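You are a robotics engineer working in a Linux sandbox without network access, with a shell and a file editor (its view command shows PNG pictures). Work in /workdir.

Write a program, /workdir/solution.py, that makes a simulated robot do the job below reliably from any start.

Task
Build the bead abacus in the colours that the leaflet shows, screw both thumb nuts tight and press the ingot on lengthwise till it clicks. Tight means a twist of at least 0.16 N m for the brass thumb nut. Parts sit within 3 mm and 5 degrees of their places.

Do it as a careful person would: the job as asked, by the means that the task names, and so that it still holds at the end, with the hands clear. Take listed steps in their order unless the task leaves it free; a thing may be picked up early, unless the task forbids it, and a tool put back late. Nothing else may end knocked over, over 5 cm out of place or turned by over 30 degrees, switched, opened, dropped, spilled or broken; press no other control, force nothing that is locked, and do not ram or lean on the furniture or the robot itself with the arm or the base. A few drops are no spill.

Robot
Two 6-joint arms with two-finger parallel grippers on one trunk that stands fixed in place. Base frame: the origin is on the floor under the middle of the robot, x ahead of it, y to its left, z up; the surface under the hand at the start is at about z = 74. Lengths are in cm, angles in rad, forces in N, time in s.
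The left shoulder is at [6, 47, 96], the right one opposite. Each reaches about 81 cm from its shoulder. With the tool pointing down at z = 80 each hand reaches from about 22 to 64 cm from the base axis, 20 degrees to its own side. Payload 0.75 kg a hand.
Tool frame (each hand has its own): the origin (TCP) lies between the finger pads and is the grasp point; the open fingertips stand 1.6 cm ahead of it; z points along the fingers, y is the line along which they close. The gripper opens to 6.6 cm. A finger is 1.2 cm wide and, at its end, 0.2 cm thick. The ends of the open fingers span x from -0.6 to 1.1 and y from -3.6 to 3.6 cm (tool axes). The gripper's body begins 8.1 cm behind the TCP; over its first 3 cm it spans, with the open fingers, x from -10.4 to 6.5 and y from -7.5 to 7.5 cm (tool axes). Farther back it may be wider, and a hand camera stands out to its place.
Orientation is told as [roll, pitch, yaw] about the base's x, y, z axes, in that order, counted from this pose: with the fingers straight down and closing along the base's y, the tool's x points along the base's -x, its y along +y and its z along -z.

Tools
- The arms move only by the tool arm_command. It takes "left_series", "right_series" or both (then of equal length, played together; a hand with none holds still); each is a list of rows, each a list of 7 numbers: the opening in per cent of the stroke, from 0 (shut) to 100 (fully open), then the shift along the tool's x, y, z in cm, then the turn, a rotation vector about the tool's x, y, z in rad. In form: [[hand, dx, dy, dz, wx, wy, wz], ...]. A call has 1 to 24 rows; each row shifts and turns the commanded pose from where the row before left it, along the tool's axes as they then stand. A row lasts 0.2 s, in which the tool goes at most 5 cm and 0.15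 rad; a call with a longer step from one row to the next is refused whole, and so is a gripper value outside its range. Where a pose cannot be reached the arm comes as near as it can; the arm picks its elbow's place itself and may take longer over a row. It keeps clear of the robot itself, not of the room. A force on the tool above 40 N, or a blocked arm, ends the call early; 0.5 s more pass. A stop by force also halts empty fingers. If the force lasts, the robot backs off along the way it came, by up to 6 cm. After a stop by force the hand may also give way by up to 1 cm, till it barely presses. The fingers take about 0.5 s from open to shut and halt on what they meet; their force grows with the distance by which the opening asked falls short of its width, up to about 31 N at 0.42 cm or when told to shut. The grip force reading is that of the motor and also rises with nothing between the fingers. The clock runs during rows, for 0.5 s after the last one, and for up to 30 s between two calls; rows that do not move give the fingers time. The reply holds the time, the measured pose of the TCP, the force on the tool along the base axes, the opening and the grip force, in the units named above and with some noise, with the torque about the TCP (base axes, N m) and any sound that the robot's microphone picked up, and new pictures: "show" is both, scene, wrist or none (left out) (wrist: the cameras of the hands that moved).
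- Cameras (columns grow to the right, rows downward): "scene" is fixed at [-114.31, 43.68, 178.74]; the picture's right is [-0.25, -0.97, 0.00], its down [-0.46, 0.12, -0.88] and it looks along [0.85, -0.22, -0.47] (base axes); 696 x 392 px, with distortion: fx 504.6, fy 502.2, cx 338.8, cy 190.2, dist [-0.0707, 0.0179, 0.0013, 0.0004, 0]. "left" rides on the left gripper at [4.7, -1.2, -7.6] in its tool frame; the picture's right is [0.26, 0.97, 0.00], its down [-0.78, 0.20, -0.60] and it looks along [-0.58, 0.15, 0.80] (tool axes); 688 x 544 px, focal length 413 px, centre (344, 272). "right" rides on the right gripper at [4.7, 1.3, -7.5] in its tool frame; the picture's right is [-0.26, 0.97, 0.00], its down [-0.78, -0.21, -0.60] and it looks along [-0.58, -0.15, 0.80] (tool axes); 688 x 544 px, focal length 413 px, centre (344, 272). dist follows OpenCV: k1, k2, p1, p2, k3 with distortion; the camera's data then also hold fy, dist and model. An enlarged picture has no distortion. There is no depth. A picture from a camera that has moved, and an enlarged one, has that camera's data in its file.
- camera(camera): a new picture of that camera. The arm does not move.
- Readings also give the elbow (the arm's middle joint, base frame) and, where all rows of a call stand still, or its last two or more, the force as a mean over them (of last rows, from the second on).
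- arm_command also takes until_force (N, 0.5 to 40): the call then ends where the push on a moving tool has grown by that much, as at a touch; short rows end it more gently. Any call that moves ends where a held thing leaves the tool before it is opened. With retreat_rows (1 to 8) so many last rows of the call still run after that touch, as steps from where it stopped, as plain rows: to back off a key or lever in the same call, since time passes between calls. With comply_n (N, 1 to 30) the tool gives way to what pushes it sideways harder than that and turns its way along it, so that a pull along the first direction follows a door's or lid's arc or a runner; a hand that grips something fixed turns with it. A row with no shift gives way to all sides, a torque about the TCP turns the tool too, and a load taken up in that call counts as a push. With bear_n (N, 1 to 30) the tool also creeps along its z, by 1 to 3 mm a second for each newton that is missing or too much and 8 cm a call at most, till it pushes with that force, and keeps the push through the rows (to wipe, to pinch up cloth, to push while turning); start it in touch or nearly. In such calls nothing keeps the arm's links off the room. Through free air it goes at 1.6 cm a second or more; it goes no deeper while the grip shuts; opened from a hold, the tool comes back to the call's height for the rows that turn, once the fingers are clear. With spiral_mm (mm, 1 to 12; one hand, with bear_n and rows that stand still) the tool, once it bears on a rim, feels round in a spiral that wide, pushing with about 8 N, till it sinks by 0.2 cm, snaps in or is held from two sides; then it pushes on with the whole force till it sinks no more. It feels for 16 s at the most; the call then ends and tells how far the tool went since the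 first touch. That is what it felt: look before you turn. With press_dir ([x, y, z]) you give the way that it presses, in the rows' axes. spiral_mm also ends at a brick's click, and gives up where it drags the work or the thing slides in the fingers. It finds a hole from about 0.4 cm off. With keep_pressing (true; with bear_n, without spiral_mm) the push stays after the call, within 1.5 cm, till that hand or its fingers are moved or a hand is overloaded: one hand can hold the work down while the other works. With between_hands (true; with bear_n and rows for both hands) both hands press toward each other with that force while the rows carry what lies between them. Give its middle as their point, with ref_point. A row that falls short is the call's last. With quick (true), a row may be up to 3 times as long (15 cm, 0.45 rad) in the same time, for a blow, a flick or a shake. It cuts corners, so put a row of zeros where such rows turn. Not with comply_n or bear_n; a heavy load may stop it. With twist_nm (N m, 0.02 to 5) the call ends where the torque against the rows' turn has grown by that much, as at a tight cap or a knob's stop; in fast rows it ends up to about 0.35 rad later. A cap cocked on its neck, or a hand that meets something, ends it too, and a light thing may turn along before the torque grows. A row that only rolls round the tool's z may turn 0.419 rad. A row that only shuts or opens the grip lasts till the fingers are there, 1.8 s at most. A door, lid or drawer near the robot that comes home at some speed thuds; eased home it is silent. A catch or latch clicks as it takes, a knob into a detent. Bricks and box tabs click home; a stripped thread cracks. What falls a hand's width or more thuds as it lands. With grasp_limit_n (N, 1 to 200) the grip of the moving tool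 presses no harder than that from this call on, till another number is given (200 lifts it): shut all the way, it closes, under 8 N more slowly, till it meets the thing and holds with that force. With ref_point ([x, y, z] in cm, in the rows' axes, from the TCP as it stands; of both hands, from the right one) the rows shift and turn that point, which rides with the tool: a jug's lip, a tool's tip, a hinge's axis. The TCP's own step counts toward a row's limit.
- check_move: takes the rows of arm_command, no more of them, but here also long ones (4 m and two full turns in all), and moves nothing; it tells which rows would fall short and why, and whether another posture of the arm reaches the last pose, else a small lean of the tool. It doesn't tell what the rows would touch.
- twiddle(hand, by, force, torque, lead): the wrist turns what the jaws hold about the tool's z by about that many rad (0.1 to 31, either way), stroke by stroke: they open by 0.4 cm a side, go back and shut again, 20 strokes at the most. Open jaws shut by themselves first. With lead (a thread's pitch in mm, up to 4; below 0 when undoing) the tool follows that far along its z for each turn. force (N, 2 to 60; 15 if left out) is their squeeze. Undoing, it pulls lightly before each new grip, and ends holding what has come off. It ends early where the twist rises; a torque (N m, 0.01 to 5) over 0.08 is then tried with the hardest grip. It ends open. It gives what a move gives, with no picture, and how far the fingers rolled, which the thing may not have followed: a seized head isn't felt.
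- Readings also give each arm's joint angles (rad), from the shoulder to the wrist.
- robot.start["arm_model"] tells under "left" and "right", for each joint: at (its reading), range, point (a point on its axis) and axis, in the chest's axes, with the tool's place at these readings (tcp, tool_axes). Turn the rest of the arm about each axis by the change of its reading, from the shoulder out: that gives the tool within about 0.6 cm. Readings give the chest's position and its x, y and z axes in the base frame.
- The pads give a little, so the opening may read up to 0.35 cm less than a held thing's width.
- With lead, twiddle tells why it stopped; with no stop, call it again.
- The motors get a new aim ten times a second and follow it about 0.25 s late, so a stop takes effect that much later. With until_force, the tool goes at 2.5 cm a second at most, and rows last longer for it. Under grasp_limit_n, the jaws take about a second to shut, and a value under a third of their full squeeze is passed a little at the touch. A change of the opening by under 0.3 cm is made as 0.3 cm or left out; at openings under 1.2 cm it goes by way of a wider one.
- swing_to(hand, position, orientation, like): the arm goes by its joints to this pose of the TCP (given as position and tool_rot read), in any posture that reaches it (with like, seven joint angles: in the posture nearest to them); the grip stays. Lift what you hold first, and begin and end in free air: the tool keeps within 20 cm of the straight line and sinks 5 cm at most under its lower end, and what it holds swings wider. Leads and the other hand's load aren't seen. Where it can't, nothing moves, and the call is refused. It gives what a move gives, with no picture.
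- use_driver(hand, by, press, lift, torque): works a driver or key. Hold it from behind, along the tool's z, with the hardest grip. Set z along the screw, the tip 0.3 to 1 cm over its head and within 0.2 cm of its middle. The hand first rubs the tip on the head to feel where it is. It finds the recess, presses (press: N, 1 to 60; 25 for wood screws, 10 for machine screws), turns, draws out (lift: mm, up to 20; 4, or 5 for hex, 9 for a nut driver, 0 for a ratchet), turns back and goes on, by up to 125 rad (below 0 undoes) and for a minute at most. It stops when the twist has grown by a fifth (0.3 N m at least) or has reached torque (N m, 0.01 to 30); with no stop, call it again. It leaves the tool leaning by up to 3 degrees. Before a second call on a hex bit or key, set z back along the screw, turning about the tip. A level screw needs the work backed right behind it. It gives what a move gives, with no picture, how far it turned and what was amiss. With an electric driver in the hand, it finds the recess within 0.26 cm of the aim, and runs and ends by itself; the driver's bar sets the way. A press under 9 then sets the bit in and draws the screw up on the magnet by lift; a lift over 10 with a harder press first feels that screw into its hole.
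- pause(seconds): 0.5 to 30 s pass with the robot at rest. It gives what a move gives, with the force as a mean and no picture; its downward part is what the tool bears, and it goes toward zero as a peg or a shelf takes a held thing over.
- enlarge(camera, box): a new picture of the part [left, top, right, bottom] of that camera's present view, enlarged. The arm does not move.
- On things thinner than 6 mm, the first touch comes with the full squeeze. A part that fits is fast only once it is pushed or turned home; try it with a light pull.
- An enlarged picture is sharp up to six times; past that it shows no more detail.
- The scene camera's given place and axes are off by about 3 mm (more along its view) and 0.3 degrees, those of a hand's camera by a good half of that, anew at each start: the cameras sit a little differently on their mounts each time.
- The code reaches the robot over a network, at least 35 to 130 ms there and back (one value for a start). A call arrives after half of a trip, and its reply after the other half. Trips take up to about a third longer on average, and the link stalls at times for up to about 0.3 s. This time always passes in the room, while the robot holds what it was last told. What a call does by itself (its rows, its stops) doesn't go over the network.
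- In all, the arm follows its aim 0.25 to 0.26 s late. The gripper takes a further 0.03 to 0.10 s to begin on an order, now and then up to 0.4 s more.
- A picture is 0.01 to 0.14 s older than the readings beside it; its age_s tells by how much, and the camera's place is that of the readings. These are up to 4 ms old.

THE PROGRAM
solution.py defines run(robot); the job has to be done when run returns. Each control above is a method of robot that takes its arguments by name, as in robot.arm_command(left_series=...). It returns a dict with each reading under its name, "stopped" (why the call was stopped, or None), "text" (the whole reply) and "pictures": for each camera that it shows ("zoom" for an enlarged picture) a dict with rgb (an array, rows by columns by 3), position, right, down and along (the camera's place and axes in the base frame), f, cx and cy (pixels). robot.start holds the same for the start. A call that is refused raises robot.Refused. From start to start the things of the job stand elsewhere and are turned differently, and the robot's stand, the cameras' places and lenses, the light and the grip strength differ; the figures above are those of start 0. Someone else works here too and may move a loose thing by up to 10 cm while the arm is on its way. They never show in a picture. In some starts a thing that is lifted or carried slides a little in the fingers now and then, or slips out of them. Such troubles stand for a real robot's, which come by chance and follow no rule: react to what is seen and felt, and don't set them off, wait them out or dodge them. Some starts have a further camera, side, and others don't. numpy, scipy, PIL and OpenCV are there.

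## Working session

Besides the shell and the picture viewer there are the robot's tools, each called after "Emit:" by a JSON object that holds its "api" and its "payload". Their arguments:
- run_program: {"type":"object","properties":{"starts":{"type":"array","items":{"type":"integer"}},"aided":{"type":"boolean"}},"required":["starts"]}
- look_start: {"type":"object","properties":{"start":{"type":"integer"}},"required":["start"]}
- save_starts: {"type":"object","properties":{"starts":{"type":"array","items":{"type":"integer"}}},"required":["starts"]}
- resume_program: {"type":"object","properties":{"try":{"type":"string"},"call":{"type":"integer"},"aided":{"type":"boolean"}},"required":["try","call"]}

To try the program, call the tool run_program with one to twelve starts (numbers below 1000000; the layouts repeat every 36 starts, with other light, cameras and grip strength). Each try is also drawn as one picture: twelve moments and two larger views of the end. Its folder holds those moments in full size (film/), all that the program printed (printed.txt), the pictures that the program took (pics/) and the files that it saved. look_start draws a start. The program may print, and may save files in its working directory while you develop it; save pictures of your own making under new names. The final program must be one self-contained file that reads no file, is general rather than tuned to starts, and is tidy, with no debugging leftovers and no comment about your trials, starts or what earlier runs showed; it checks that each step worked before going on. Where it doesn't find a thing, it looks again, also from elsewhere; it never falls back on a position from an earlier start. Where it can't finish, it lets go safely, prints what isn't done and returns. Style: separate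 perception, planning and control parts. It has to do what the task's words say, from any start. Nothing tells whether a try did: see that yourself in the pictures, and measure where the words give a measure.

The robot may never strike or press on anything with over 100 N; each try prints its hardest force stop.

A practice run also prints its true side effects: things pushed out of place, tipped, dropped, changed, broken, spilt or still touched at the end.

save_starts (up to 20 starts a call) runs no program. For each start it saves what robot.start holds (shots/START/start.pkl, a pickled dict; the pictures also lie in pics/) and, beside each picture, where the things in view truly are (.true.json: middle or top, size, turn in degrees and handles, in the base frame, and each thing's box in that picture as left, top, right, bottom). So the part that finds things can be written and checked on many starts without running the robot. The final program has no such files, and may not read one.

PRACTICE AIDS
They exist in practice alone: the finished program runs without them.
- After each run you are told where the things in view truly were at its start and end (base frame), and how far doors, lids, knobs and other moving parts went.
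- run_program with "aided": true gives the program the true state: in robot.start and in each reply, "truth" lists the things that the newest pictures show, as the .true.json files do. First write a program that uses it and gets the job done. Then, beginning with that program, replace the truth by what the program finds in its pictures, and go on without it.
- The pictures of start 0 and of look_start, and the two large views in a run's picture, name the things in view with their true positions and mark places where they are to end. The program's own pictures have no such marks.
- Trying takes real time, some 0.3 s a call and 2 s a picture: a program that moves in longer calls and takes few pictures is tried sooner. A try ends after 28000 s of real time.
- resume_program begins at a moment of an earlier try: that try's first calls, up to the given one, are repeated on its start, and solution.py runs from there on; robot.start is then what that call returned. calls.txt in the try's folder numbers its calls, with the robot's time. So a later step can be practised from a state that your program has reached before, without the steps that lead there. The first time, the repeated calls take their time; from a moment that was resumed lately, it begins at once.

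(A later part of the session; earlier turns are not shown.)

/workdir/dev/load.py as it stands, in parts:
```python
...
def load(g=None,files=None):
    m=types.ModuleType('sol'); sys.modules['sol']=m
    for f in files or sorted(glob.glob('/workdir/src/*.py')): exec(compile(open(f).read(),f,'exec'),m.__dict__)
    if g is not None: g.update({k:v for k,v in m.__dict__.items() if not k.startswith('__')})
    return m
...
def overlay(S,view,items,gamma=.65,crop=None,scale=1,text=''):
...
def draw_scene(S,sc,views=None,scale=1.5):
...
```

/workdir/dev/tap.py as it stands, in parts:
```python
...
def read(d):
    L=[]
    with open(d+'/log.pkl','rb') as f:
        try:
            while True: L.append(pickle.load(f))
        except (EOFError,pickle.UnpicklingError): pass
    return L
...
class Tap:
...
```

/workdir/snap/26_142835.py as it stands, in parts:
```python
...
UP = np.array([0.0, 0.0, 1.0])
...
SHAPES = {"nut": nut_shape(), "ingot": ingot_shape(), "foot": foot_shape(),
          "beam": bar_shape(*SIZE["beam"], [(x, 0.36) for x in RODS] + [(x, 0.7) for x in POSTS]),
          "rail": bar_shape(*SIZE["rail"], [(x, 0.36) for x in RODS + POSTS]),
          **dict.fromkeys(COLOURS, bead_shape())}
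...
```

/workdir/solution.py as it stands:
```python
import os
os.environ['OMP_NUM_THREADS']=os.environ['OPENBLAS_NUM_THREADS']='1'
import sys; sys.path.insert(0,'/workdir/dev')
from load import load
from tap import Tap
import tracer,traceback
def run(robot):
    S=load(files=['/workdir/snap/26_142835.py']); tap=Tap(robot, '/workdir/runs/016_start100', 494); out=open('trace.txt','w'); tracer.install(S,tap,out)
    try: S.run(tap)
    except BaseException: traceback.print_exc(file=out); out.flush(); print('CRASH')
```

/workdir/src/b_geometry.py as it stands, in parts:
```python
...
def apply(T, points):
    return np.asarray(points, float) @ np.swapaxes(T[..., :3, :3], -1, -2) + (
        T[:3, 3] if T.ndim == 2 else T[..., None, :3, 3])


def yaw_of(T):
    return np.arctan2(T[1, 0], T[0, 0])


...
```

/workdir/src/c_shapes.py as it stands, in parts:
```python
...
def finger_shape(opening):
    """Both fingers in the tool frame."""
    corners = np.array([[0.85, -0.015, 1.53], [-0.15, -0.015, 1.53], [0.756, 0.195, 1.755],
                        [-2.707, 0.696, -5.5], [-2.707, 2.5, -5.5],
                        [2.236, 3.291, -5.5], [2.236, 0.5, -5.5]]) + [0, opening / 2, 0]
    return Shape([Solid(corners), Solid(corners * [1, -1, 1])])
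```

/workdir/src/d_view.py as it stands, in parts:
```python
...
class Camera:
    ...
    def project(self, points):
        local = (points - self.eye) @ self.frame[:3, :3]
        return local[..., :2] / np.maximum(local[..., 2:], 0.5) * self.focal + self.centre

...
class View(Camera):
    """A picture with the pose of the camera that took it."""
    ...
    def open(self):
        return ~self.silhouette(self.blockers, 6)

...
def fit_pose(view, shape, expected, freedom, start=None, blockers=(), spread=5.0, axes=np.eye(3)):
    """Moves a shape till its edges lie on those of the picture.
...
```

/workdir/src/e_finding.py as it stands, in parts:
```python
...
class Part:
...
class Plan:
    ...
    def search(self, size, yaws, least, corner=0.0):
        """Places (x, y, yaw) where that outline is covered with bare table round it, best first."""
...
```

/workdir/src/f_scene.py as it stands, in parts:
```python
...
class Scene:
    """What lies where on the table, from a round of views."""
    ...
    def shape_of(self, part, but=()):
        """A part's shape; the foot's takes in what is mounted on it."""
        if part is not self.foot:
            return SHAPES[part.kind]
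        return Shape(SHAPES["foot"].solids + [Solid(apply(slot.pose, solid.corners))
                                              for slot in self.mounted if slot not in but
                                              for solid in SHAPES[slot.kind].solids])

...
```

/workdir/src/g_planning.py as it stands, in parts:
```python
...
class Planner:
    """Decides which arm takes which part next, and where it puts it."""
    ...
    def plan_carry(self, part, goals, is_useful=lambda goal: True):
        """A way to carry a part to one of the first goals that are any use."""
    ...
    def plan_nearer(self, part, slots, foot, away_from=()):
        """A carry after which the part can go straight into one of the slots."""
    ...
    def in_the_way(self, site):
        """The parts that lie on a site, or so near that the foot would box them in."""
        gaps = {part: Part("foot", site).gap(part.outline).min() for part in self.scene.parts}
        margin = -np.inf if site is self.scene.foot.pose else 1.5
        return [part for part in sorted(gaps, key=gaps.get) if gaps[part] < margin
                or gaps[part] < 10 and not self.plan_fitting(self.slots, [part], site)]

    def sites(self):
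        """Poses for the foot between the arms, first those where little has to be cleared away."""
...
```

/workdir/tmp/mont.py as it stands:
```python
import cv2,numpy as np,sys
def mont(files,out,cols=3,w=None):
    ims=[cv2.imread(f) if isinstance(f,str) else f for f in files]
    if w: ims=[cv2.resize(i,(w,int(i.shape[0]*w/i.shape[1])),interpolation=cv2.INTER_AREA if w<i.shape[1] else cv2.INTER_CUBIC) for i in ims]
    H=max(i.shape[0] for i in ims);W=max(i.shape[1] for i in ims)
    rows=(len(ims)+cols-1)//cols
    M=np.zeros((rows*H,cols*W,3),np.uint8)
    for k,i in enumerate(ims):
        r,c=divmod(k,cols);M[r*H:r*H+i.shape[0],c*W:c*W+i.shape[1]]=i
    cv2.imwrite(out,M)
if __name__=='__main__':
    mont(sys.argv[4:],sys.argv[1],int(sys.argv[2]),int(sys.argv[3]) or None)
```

```bash
cd /workdir && awk '$1>=494' runs/017_start100/trace.txt | cut -c1-170
```

```text
 494  879.1   travel [48 18 82] err [0.1 0.2 0.3] 3.7s
 495  879.1   part yellow sup 0.92 n 79 [0.02 -0.19 -0.00][-0.0 -0.0 -0.0]  -true[0.24 -0.18 -0.00]
 497  912.4   settle in 1 [0.00 -0.07 -0.08]
 497  912.4   aim off 0.07 in 0 lean 9.9
 498  913.6   grip w 2.59
 500  919.7   travel [27 2 95] err [-0.0 -0.0 -0.1] 3.6s
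 501  919.7   held sup 0.95 n 86 [0.22 -0.07 1.87] d[-0.05 -0.07 -0.01][-0.2 0.6 0.1] -true[0.06 -0.03 0.09]
 501  919.7   foot sup 0.82 n 611 [-0.07 -0.02 0.08][-0.1 -0.1 -0.0]  -true[0.10 -0.13 0.08]
 503  923.5   settle in 1 [-0.12 -0.08 0.04]
 504  923.5   held sup 0.99 n 86 [0.18 -0.07 1.90] d[-0.03 -0.01 0.03][0.0 -0.0 -0.0] -true[0.07 -0.03 0.14]
 504  923.5   foot sup 0.81 n 419 [0.04 -0.05 0.03][-0.0 0.1 -0.1]  -true[0.13 -0.16 0.03]
 507  927.0   aim off 0.04 in 3 lean 11.0
 508  928.8   sink 1.43 -> [-0.14 0.12 -1.36] F 0.5
 509  928.8   held sup 0.99 n 84 [0.19 -0.06 1.91] d[0.01 0.01 0.00][-0.0 -0.1 0.0] -true[0.11 -0.07 0.09]
 509  928.8   thread depth 0.93
 510  930.4   sink 0.47 -> [-0.01 0.00 -0.34] F 0.7
 513  935.4 TASK left yellow [48.4 32.8] tilt 10 cost 0.1 slot [0.0 11.8]
 514  938.8   travel [47 32 82] err [-0.1 0.1 -0.0] 3.4s
 515  938.8   part yellow sup 1.00 n 80 [0.15 -0.14 -0.01][-0.0 0.0 -0.0]  -true[0.48 -0.14 -0.01]
 517  942.4   settle in 1 [0.12 0.09 0.14]
 518  943.4   aim off 0.06 in 1 lean 9.9
 519  944.6   grip w 2.81
 521  951.8   travel [28 -2 95] err [-0.2 0.1 -0.0] 4.7s
 522  951.8   held sup 0.95 n 84 [0.24 -0.07 2.04] d[0.02 -0.07 -0.01][-0.0 0.4 0.0] -true[-0.01 -0.04 0.09]
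 522  951.8   foot sup 0.81 n 499 [-0.05 0.05 0.04][0.0 -0.1 0.1]  -true[0.07 -0.11 0.04]
 524  955.2   settle in 1 [0.18 0.03 0.20]
 525  955.2   held sup 0.98 n 84 [0.21 -0.05 2.07] d[-0.03 0.02 0.04][0.0 0.1 0.0] -true[0.07 -0.11 0.07]
 525  955.2   foot sup 0.83 n 322 [-0.02 -0.05 0.11][-0.0 0.2 0.1]  -true[0.07 -0.16 0.11]
 531  961.7   aim off 0.05 in 6 lean 10.5
 532  963.7   sink 1.63 -> [-0.05 -0.04 -1.62] F 0.4
 533  963.7   held sup 0.95 n 84 [0.21 -0.07 2.05] d[-0.00 -0.01 -0.02][-0.1 0.1 0.0] -true[0.03 -0.06 0.15]
 533  963.7   thread depth 0.97
 534  965.3   sink 0.43 -> [-0.01 0.07 -0.50] F 0.6
 537  972.4   travel [30 45 104] err [0.2 0.0 0.1] 4.1s
 537  972.4 TASK right yellow [34.2 -15.6] tilt 20 cost 2.8 slot [-4.4 11.8]
 538  977.1   travel [36 -17 82] err [-0.1 -0.1 0.1] 4.7s
 539  977.1   part yellow sup 0.94 n 78 [0.14 -0.00 -0.01][0.0 -0.0 -0.0]  -true[0.30 -0.05 -0.01]
 541  980.5   settle in 1 [0.01 0.02 0.01]
 541  980.5   aim off 0.02 in 0 lean 20.1
 542  981.7   grip w 2.59
 544  989.6   travel [26 -4 95] err [-0.1 0.0 -0.1] 5.4s
 545  989.6   held sup 1.00 n 81 [0.32 -0.04 2.04] d[0.01 -0.04 0.02][0.1 0.7 -0.1] -true[0.17 -0.19 -0.11]
 545  989.6   foot sup 0.79 n 630 [0.22 -0.05 -0.16][-0.2 -0.2 0.1]  -true[0.28 -0.18 -0.16]
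 547  993.5   settle in 1 [0.01 0.03 0.14]
 548  993.5   held sup 1.00 n 81 [0.26 -0.07 2.05] d[-0.05 -0.03 0.02][0.0 -0.0 -0.0] -true[0.22 -0.18 -0.05]
 548  993.5   foot sup 0.75 n 423 [0.07 -0.14 -0.09][-0.4 -0.3 -0.3]  -true[0.29 -0.22 -0.09]
 548  993.5   aim off 0.05 in 0 lean 21.0
 549  995.6   sink 1.70 -> [-0.08 -0.15 -1.67] F 1.3
 550  995.6   held sup 1.00 n 81 [0.26 -0.09 2.07] d[-0.00 -0.02 0.02][-0.0 -0.0 0.0] -true[0.24 -0.17 -0.15]
 550  995.6   thread depth 1.00
 551  997.2   sink 0.40 -> [0.05 0.03 -0.33] F 1.7
 556 1005.5   travel [23 -2 104] err [0.1 -0.2 0.2] 2.8s
 557 1005.5   foot sup 0.90 n 639 [-0.08 -0.02 -0.20][-0.2 0.1 0.3]  -true[0.19 -0.15 -0.20]
 557 1005.5   mounted yellow sup 0.79 n 38 [0.01 0.03 -0.02][-0.0 0.0 0.0] -true[0.18 -0.13 -0.21]
 557 1005.5   mounted yellow sup 0.68 n 38 [-0.03 0.05 -0.02][-0.0 -0.0 -0.0] -true[0.15 -0.07 -0.22]
 557 1005.5   mounted yellow sup 0.77 n 39 [-0.02 0.04 -0.02][-0.0 -0.0 -0.0] -true[0.14 -0.06 -0.24]
 557 1005.5 SEEN 3 of 3
 557 1005.5 TASK right rail [43.8 -19.1] tilt 0 cost 0.1 slot [0.0 15.2]
 558 1009.7   travel [44 -19 82] err [0.0 0.1 -0.0] 4.2s
 559 1009.7   part rail sup 1.00 n 216 [0.15 -0.08 -0.09][-0.0 0.0 -0.1] 
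 561 1013.2   settle in 1 [-0.01 0.05 -0.01]
 561 1013.2   aim off 0.06 in 0 lean 0.1
 562 1014.4   grip w 2.95
 564 1020.7   travel [28 -0 95] err [-0.2 -0.0 0.2] 3.9s
 565 1020.7   held sup 0.98 n 174 [0.02 -0.14 1.86] d[-0.06 -0.14 -0.02][0.1 -0.4 0.1]
 565 1020.7   foot sup 0.93 n 114 [0.17 0.10 -0.13][-0.0 -0.2 -0.1]  -true[0.33 -0.02 -0.13]
 567 1024.3   settle in 1 [0.01 0.05 0.03]
 568 1024.3   held sup 0.99 n 174 [0.06 -0.15 1.83] d[0.04 -0.01 -0.03][0.2 -0.0 -0.1]
 568 1024.3   aim off 0.04 in 0 lean 0.7
 569 1026.3   sink 1.71 -> [-0.09 -0.05 -1.81] F -1.0
 570 1026.3   held sup 1.00 n 174 [0.04 -0.16 1.84] d[-0.02 -0.01 0.01][0.2 0.0 0.0]
 570 1026.3   thread depth 1.12
 571 1028.5   aim off 0.10 in 0 lean 1.0
 576 1037.5   travel [23 -2 107] err [-0.0 0.1 -0.1] 3.3s
 577 1037.5   foot sup 0.92 n 615 [-0.08 -0.12 -0.24][-0.2 0.1 0.3]  -true[0.23 -0.10 -0.24]
 577 1037.5   mounted rail sup 0.99 n 223 [0.02 0.00 -0.00][-0.0 0.0 0.0]
 577 1037.5 SEEN 1 of 1
 577 1037.5 TASK right nut [21.3 -15.2] tilt 0 cost 2.3 slot [-8.3 16.6]
 579 1044.4   travel [21 -15 82] err [0.1 0.1 0.2] 6.9s
 580 1044.4   part nut sup 0.85 n 55 [-0.00 0.11 0.01][0.0 -0.0 0.0] 
 582 1047.8   settle in 1 [-0.06 -0.09 -0.07]
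 582 1047.8   aim off 0.11 in 0 lean 0.3
 583 1049.1   grip w 2.23
 585 1055.2   travel [31 -3 97] err [0.0 -0.1 0.1] 3.7s
 586 1055.2   held sup 0.84 n 62 [0.03 -0.21 1.95] d[-0.05 -0.21 -0.02][-0.1 -1.4 -0.0]
 586 1055.2   foot sup 0.93 n 724 [-0.08 0.20 -0.20][0.0 0.2 -0.1]  -true[0.20 0.13 -0.20]
 588 1058.8   settle in 1 [0.14 -0.06 0.29]
 589 1058.8   held sup 0.82 n 60 [0.05 -0.22 1.93] d[0.02 -0.01 -0.01][0.1 -0.6 0.0]
 589 1058.8   foot sup 0.92 n 644 [-0.11 -0.03 -0.18][-0.0 0.3 0.0]  -true[0.16 0.11 -0.18]
 590 1060.2   aim off 0.06 in 1 lean 1.2
 591 1062.3   sink 1.46 -> [-0.17 -0.04 -0.93] F 8.9
 592 1062.3   held sup 0.82 n 60 [0.03 -0.20 1.89] d[-0.02 0.02 -0.04][0.1 -0.8 0.0]
 592 1062.3   thread depth 0.04
 593 1067.2   roll 1.800 at -0.359 tw 0.05 F 7.7 w 2.21 [31.26 -8.23 93.06] 
 594 1070.5   roll 1.800 at 1.446 tw 0.11 F 5.9 w 2.21 [31.35 -8.38 93.01] 
 595 1072.9   roll 1.154 at 2.598 tw 0.09 F 9.6 w 2.21 [31.28 -8.44 92.96] 
 598 1079.5   roll -5.405 at -2.792 tw -0.07 F -0.1 w 3.70 [31.30 -8.43 92.94] 
 599 1079.5   foot sup 0.88 n 308 [-0.02 -0.03 -0.17][0.1 -0.2 -0.2]  -true[0.16 0.16 -0.17]
 599 1079.5   mounted nut sup 0.41 n 82 NONE
 599 1079.5 !!!! SETBACK in take_nut : the nut doesn't show on its stud
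 603 1089.8   travel [30 -45 104] err [-0.0 -0.0 0.0] 6.9s
 663 1195.5 SURVEY rounds 7 foot [30.8 0.4] 92 {'nut': 1, 'ingot': 1} mounted 17
 663 1195.5 TASK left nut [34.4 18.6] tilt 0 cost 2.9 slot [8.3 16.6]
 664 1203.6   travel [34 19 82] err [-0.0 0.0 -0.1] 8.1s
 665 1203.6   part nut sup 0.63 n 57 x9 [-0.08 -0.02 0.01][-0.0 0.0 -0.0] 
 667 1207.1   settle in 1 [0.12 -0.01 0.10]
 667 1207.1   aim off 0.12 in 0 lean 0.0
 668 1208.5   grip w 2.21
 671 1218.7   travel [33 8 96] err [0.2 0.1 0.0] 7.8s
 672 1218.7   held sup 0.81 n 54 [-0.28 -0.01 2.14] d[-0.44 -0.01 -0.00][-0.1 -0.4 -0.1]
 672 1218.7   foot sup 0.89 n 54 x5 NONE 
 673 1220.6   travel [35 7 96] err [0.1 0.1 0.2] 1.9s
 674 1220.6   held sup 0.79 n 56 [-0.28 0.02 2.10] d[0.01 0.02 -0.04][-0.1 -0.2 -0.0]
 674 1220.6   foot sup 0.81 n 185 x5 [0.35 -0.38 0.05][-0.1 0.2 -0.2]  -true[0.25 0.02 0.05]
 676 1224.6   settle in 1 [-0.06 0.10 0.01]
 677 1224.6   held sup 0.78 n 54 x3 [-0.33 0.04 2.26] d[-0.05 0.03 0.16][-0.0 2.0 0.0]
 677 1224.6   foot sup 0.98 n 53 NONE 
 679 1227.0   aim off 0.07 in 2 lean 0.8
 680 1228.6   sink 0.96 -> [-0.07 -0.01 -0.60] F 4.5
 681 1228.6   held sup 0.89 n 54 [-0.30 0.02 2.20] d[0.03 -0.02 -0.06][-0.1 0.6 0.1]
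 681 1228.6   thread depth 0.17
 682 1233.6   roll 1.800 at -0.525 tw 0.07 F 4.1 w 2.18 [30.85 8.22 93.33] 
 683 1236.8   roll 1.800 at 1.272 tw 0.11 F 6.0 w 2.18 [30.92 8.23 93.28] 
 684 1239.4   roll 1.328 at 2.600 tw 0.06 F 1.5 w 2.18 [30.94 8.18 93.25] 
 687 1246.3   roll -5.400 at -2.797 tw -0.11 F 2.3 w 3.70 [30.90 7.94 93.01] 
 688 1246.3   foot sup 0.91 n 75 NONE 
 688 1246.3 !!!! SETBACK in take_nut : the nut doesn't show on its stud
 691 1254.4   travel [30 45 104] err [-0.1 0.1 0.0] 4.8s
 751 1358.9 SURVEY rounds 9 foot [31.1 -0.2] 92 {'ingot': 1} mounted 17
 751 1358.9 !!!! SETBACK in attempt : a part is missing or out of reach
```

View /workdir/runs/017_start100/film.png

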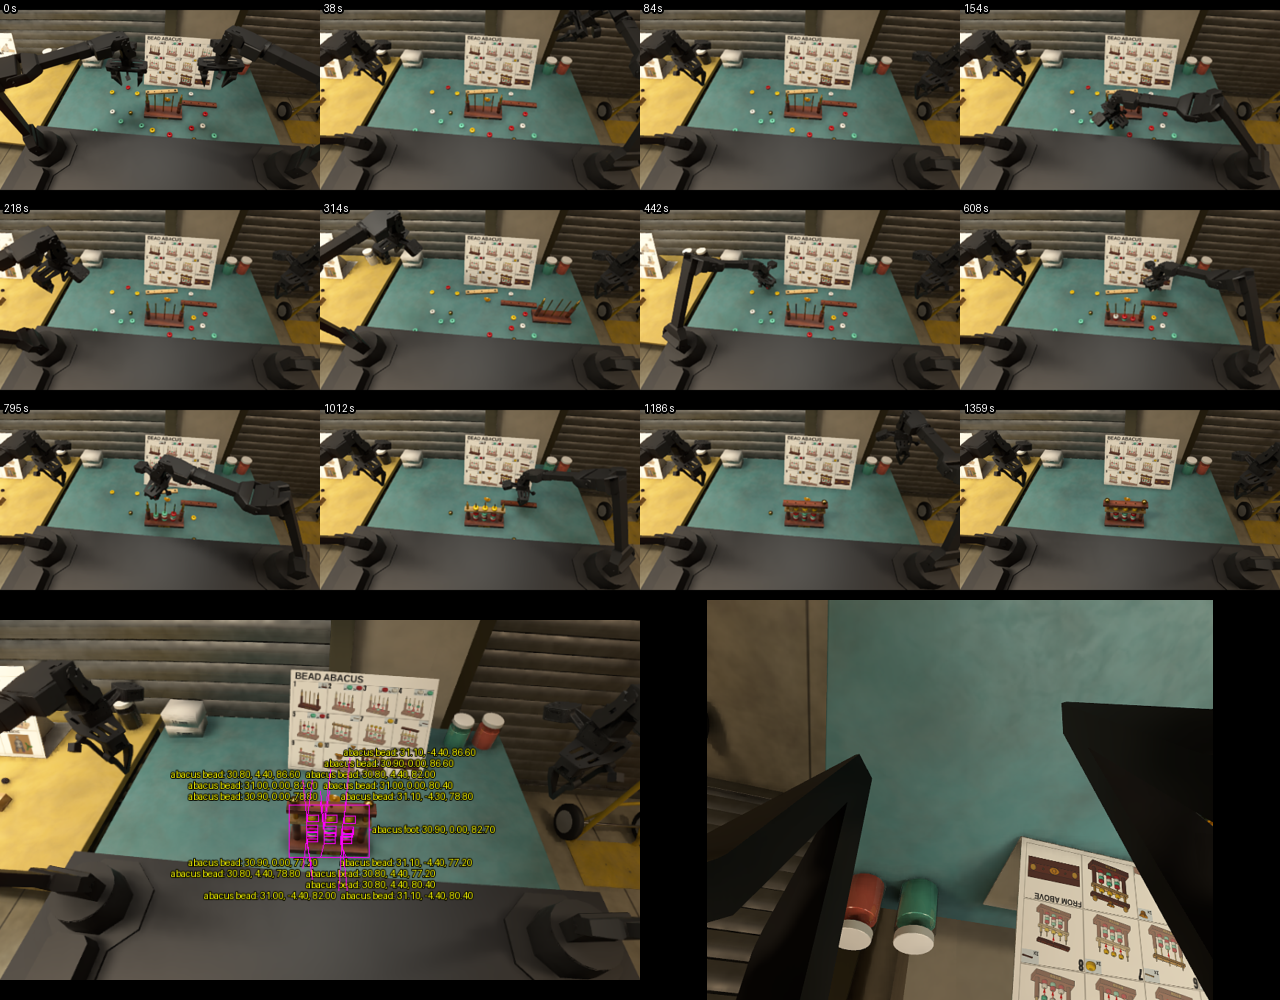

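```bash
cd /workdir && python3 - <<'E'
import cv2,glob,numpy as np
ims=[]
for n in (588,598,671,673,676,687):
    f=glob.glob('runs/017_start100/im%04d_*.png'%n)[0]; im=cv2.imread(f); im=(255*(im/255)**.65).astype(np.uint8); cv2.putText(im,str(n),(5,20),0,.7,(255,255,255),2); ims.append(cv2.resize(im,None,fx=.85,fy=.85))
cv2.imwrite('tmp/o.png',np.vstack([np.hstack(ims[:3]),np.hstack(ims[3:])]))
E
```

```text
(no output)
```

View /workdir/tmp/o.png

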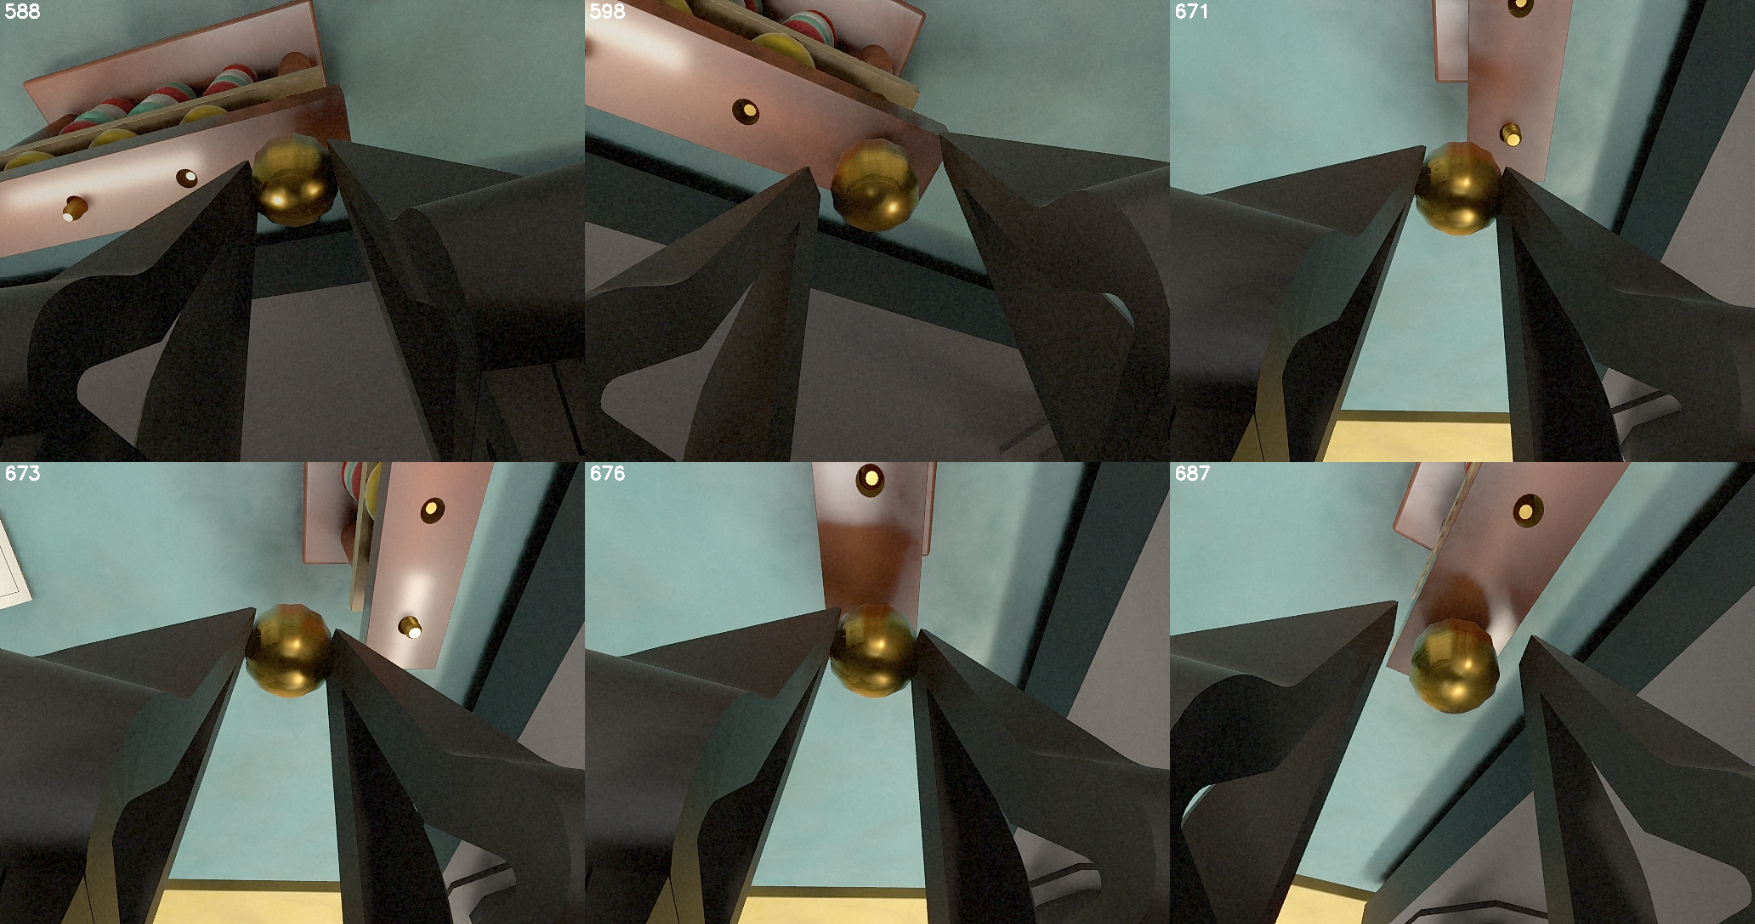

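```bash
cd /workdir && cat > dev/replay.py <<'E'
"""offline replay of a logged run with its own snapshot; collects the arguments of the locate_* calls"""
import sys,re,pickle,copy; sys.path.insert(0,'/workdir/dev')
from load import *
from tap import *
def collect(d,names,keep=lambda n,name,a:True):
    snap=re.search(r"files=\['(.*?)'",open(d+'/solution.py').read()).group(1); S=load(files=[snap]); tap=Tap(None,d,log=False); out=[]
    def wrap(name):
        f=getattr(S,name)
        def g(*a,**k):
            r=f(*a,**k)
            if keep(tap.n,name,a):
                v=a[0]; rest=[]
                for x in a[1:]:
                    if isinstance(x,S.Scene): x=dict(table=x.table,leaflet=x.leaflet,foot=x.foot.pose,mounted=[(p.kind,p.pose) for p in x.mounted],parts=[(p.kind,p.pose) for p in x.parts])
                    elif isinstance(x,S.Part): x=(x.kind,x.pose)
                    elif isinstance(x,list): x=[b[1] for b in x]
                    rest.append(x)
                c,p=next(iter(tap.old[tap.n-1][2]['pictures'].items()))
                out.append(dict(n=tap.n-1,name=name,pic=p,side=c,frame=v.frame,tool=v.blockers[0][1],width=v.blockers[0][0].solids[0].corners[0,1]*2+.03,args=rest,r=r))
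            return r
        setattr(S,name,g)
    for n in names: wrap(n)
    try: S.run(tap)
    except End as e: print(e)
    return out
def view_of(S,c):
    return S.View(dict(c['pic'],rgb=cv2.imread(c['pic']['file'])[...,::-1].copy()),c['frame'],[(S.finger_shape(c['width']),c['tool'])])
def scene_of(S,d):
    sc=S.Scene.__new__(S.Scene); sc.table=d['table']; sc.leaflet=d['leaflet']; sc.foot=S.Part('foot',d['foot']); sc.mounted=[S.Part(*p) for p in d['mounted']]; sc.parts=[S.Part(*p) for p in d['parts']]; return sc
if __name__=='__main__':
    for d in sys.argv[1:]:
        pickle.dump(collect(d,['locate_part','locate_foot','locate_held','locate_mounted']),open(d+'/cases.pkl','wb'))
E
time OMP_NUM_THREADS=1 python3 dev/replay.py runs/017_start100 && cat > tmp/n1.py <<'E'
import sys; sys.path.insert(0,'/workdir/dev')
from replay import *
S=load(globals()); C=pickle.load(open('runs/017_start100/cases.pkl','rb'))
ims=[]
for c in C:
    if c['n']<578 or c['name']=='locate_foot': continue
    v=view_of(S,c)
    if c['name']=='locate_held': T=c['args'][0]@c['r']
    elif c['name']=='locate_part': T=c['r']
    else: T=c['args'][1]@c['args'][2][1]; T=fit_pose(v,SHAPES['nut'],T,np.array([.15,.15,.2,0,0,0])).pose
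    ims.append(overlay(S,v,[(SHAPES['nut'],T)],crop=(v.project(apply(T,UP)),75),scale=2.3,text='%d %s'%(c['n'],c['name'][7:])))
while len(ims)%5: ims.append(ims[0]*0)
cv2.imwrite('tmp/o.png',np.vstack([np.hstack(ims[i:i+5]) for i in range(0,len(ims),5)]))
E
python3 tmp/n1.py
```

```text
Setback: the fingers didn't close on the green
Setback: the nut doesn't show on its stud
Setback: the nut doesn't show on its stud
Setback: a part is missing or out of reach
Not done: the thumb nuts, the ingot
real	1m26.854s
user	1m26.262s
sys	0m1.711s
```

View /workdir/tmp/o.png

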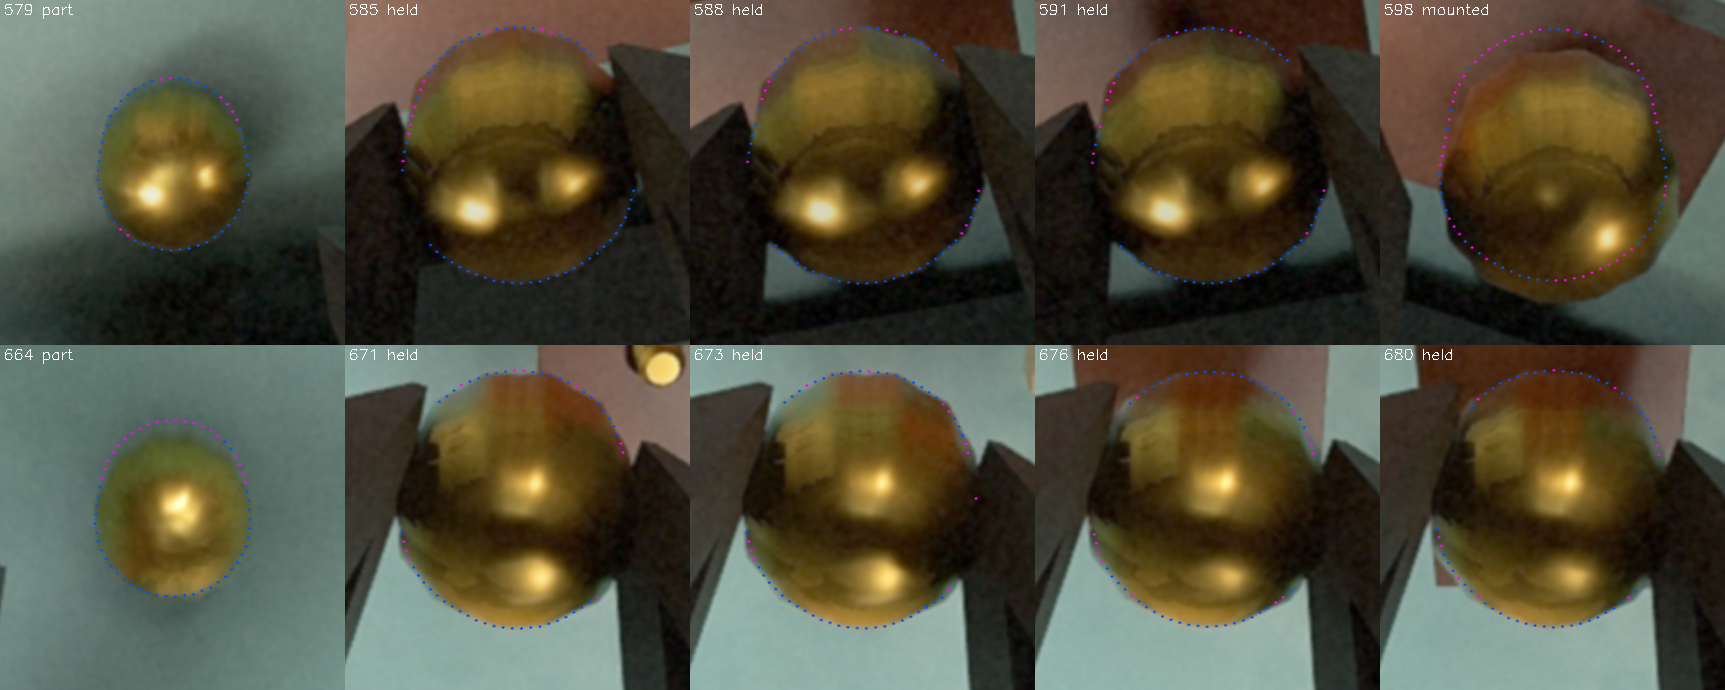

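```bash
cd /workdir && cat > tmp/p3.py <<'E'
import sys; sys.path.insert(0,'/workdir/dev')
from replay import *
S=load(globals())
tap=Tap(None,'runs/016_start100',upto=125,log=False)
f=S.Planner.plan_siting
def g(self):
    if tap.n>120:
        sc=self.scene; print([(p.kind,p.xy.round(1).tolist()) for p in sc.parts if sc.foot.gap(p.outline).min()<11])
        for site in islice(self.sites(),10):
            b=self.in_the_way(site); print(site[:2,3],round(np.degrees(yaw_of(site))),site is sc.foot.pose,[(p.kind,p.xy.round(1).tolist(),bool(self.plan_nearer(p,self.slots,site))) for p in b], not b and bool(self.plan_carry(sc.foot,[site])))
        cv2.imwrite('tmp/o.png',draw_scene(S,sc,scale=2.5))
    return f(self)
S.Planner.plan_siting=g
try: S.run(tap)
except End as e: print(e)
E
OMP_NUM_THREADS=1 python3 tmp/p3.py; tail -2 runs/017_start100/calls.txt; sed -n '574,578p' runs/017_start100/calls.txt
```

```text
Setback: the fingers didn't close on the green
[('rail', [43.8, -18.9]), ('nut', [34.4, 18.6]), ('green', [29.5, 16.9]), ('red', [37.1, -22.2]), ('white', [29.6, -20.0]), ('yellow', [34.2, -15.5]), ('red', [27.8, -14.1]), ('red', [19.7, 15.3]), ('ingot', [45.0, -1.0]), ('nut', [21.3, -14.8]), ('red', [23.1, -3.0])]
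[31.05 -0.03] 90 True [('red', [23.1, -3.0], False)] False
[31.  0.] 90 False [('red', [23.1, -3.0], False)] False
[30.  0.] 100 False [('red', [23.1, -3.0], False)] False
[30.  0.] 90 False [('red', [23.1, -3.0], False)] False
[31.  0.] 100 False [('red', [23.1, -3.0], False)] False
[32.  0.] 90 False [('red', [23.1, -3.0], False)] False
[29.  0.] 80 False [('red', [23.1, -3.0], False)] False
[29.  0.] 100 False [('red', [23.1, -3.0], False)] False
[29.  0.] 90 False [('red', [23.1, -3.0], False)] False
[30.  0.] 80 False [('red', [23.1, -3.0], False)] False
log ended
749 1355.5 s camera
750 1358.9 s arm_command
574 1034.2 s arm_command
575 1037.5 s arm_command
576 1037.6 s camera
577 1043.4 s arm_command
578 1044.4 s arm_command
```

```bash
cd /workdir && cat > tmp/n2.py <<'E'
import sys; sys.path.insert(0,'/workdir/dev')
from replay import *
S=load(globals()); C=pickle.load(open('runs/017_start100/cases.pkl','rb'))
ims=[]
for i,c in enumerate(C):
    if c['name']=='locate_held' and c['args'][1][0] in BARS:
        v=view_of(S,c); T=c['args'][0]@c['r']; k=c['args'][1][0]; items=[(SHAPES[k],T)]
        if C[i+1]['name']=='locate_foot' and C[i+1]['n']==c['n']:
            sc=scene_of(S,C[i+1]['args'][0]); items.append((sc.shape_of(sc.foot),C[i+1]['r'],[(SHAPES[k],T)]))
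        ims.append(overlay(S,v,items,scale=.85,text=str(c['n'])))
cv2.imwrite('tmp/o.png',np.vstack([np.hstack(ims[i:i+3]) for i in range(0,6,3)]))
E
python3 tmp/n2.py
```

```text
(no output)
```

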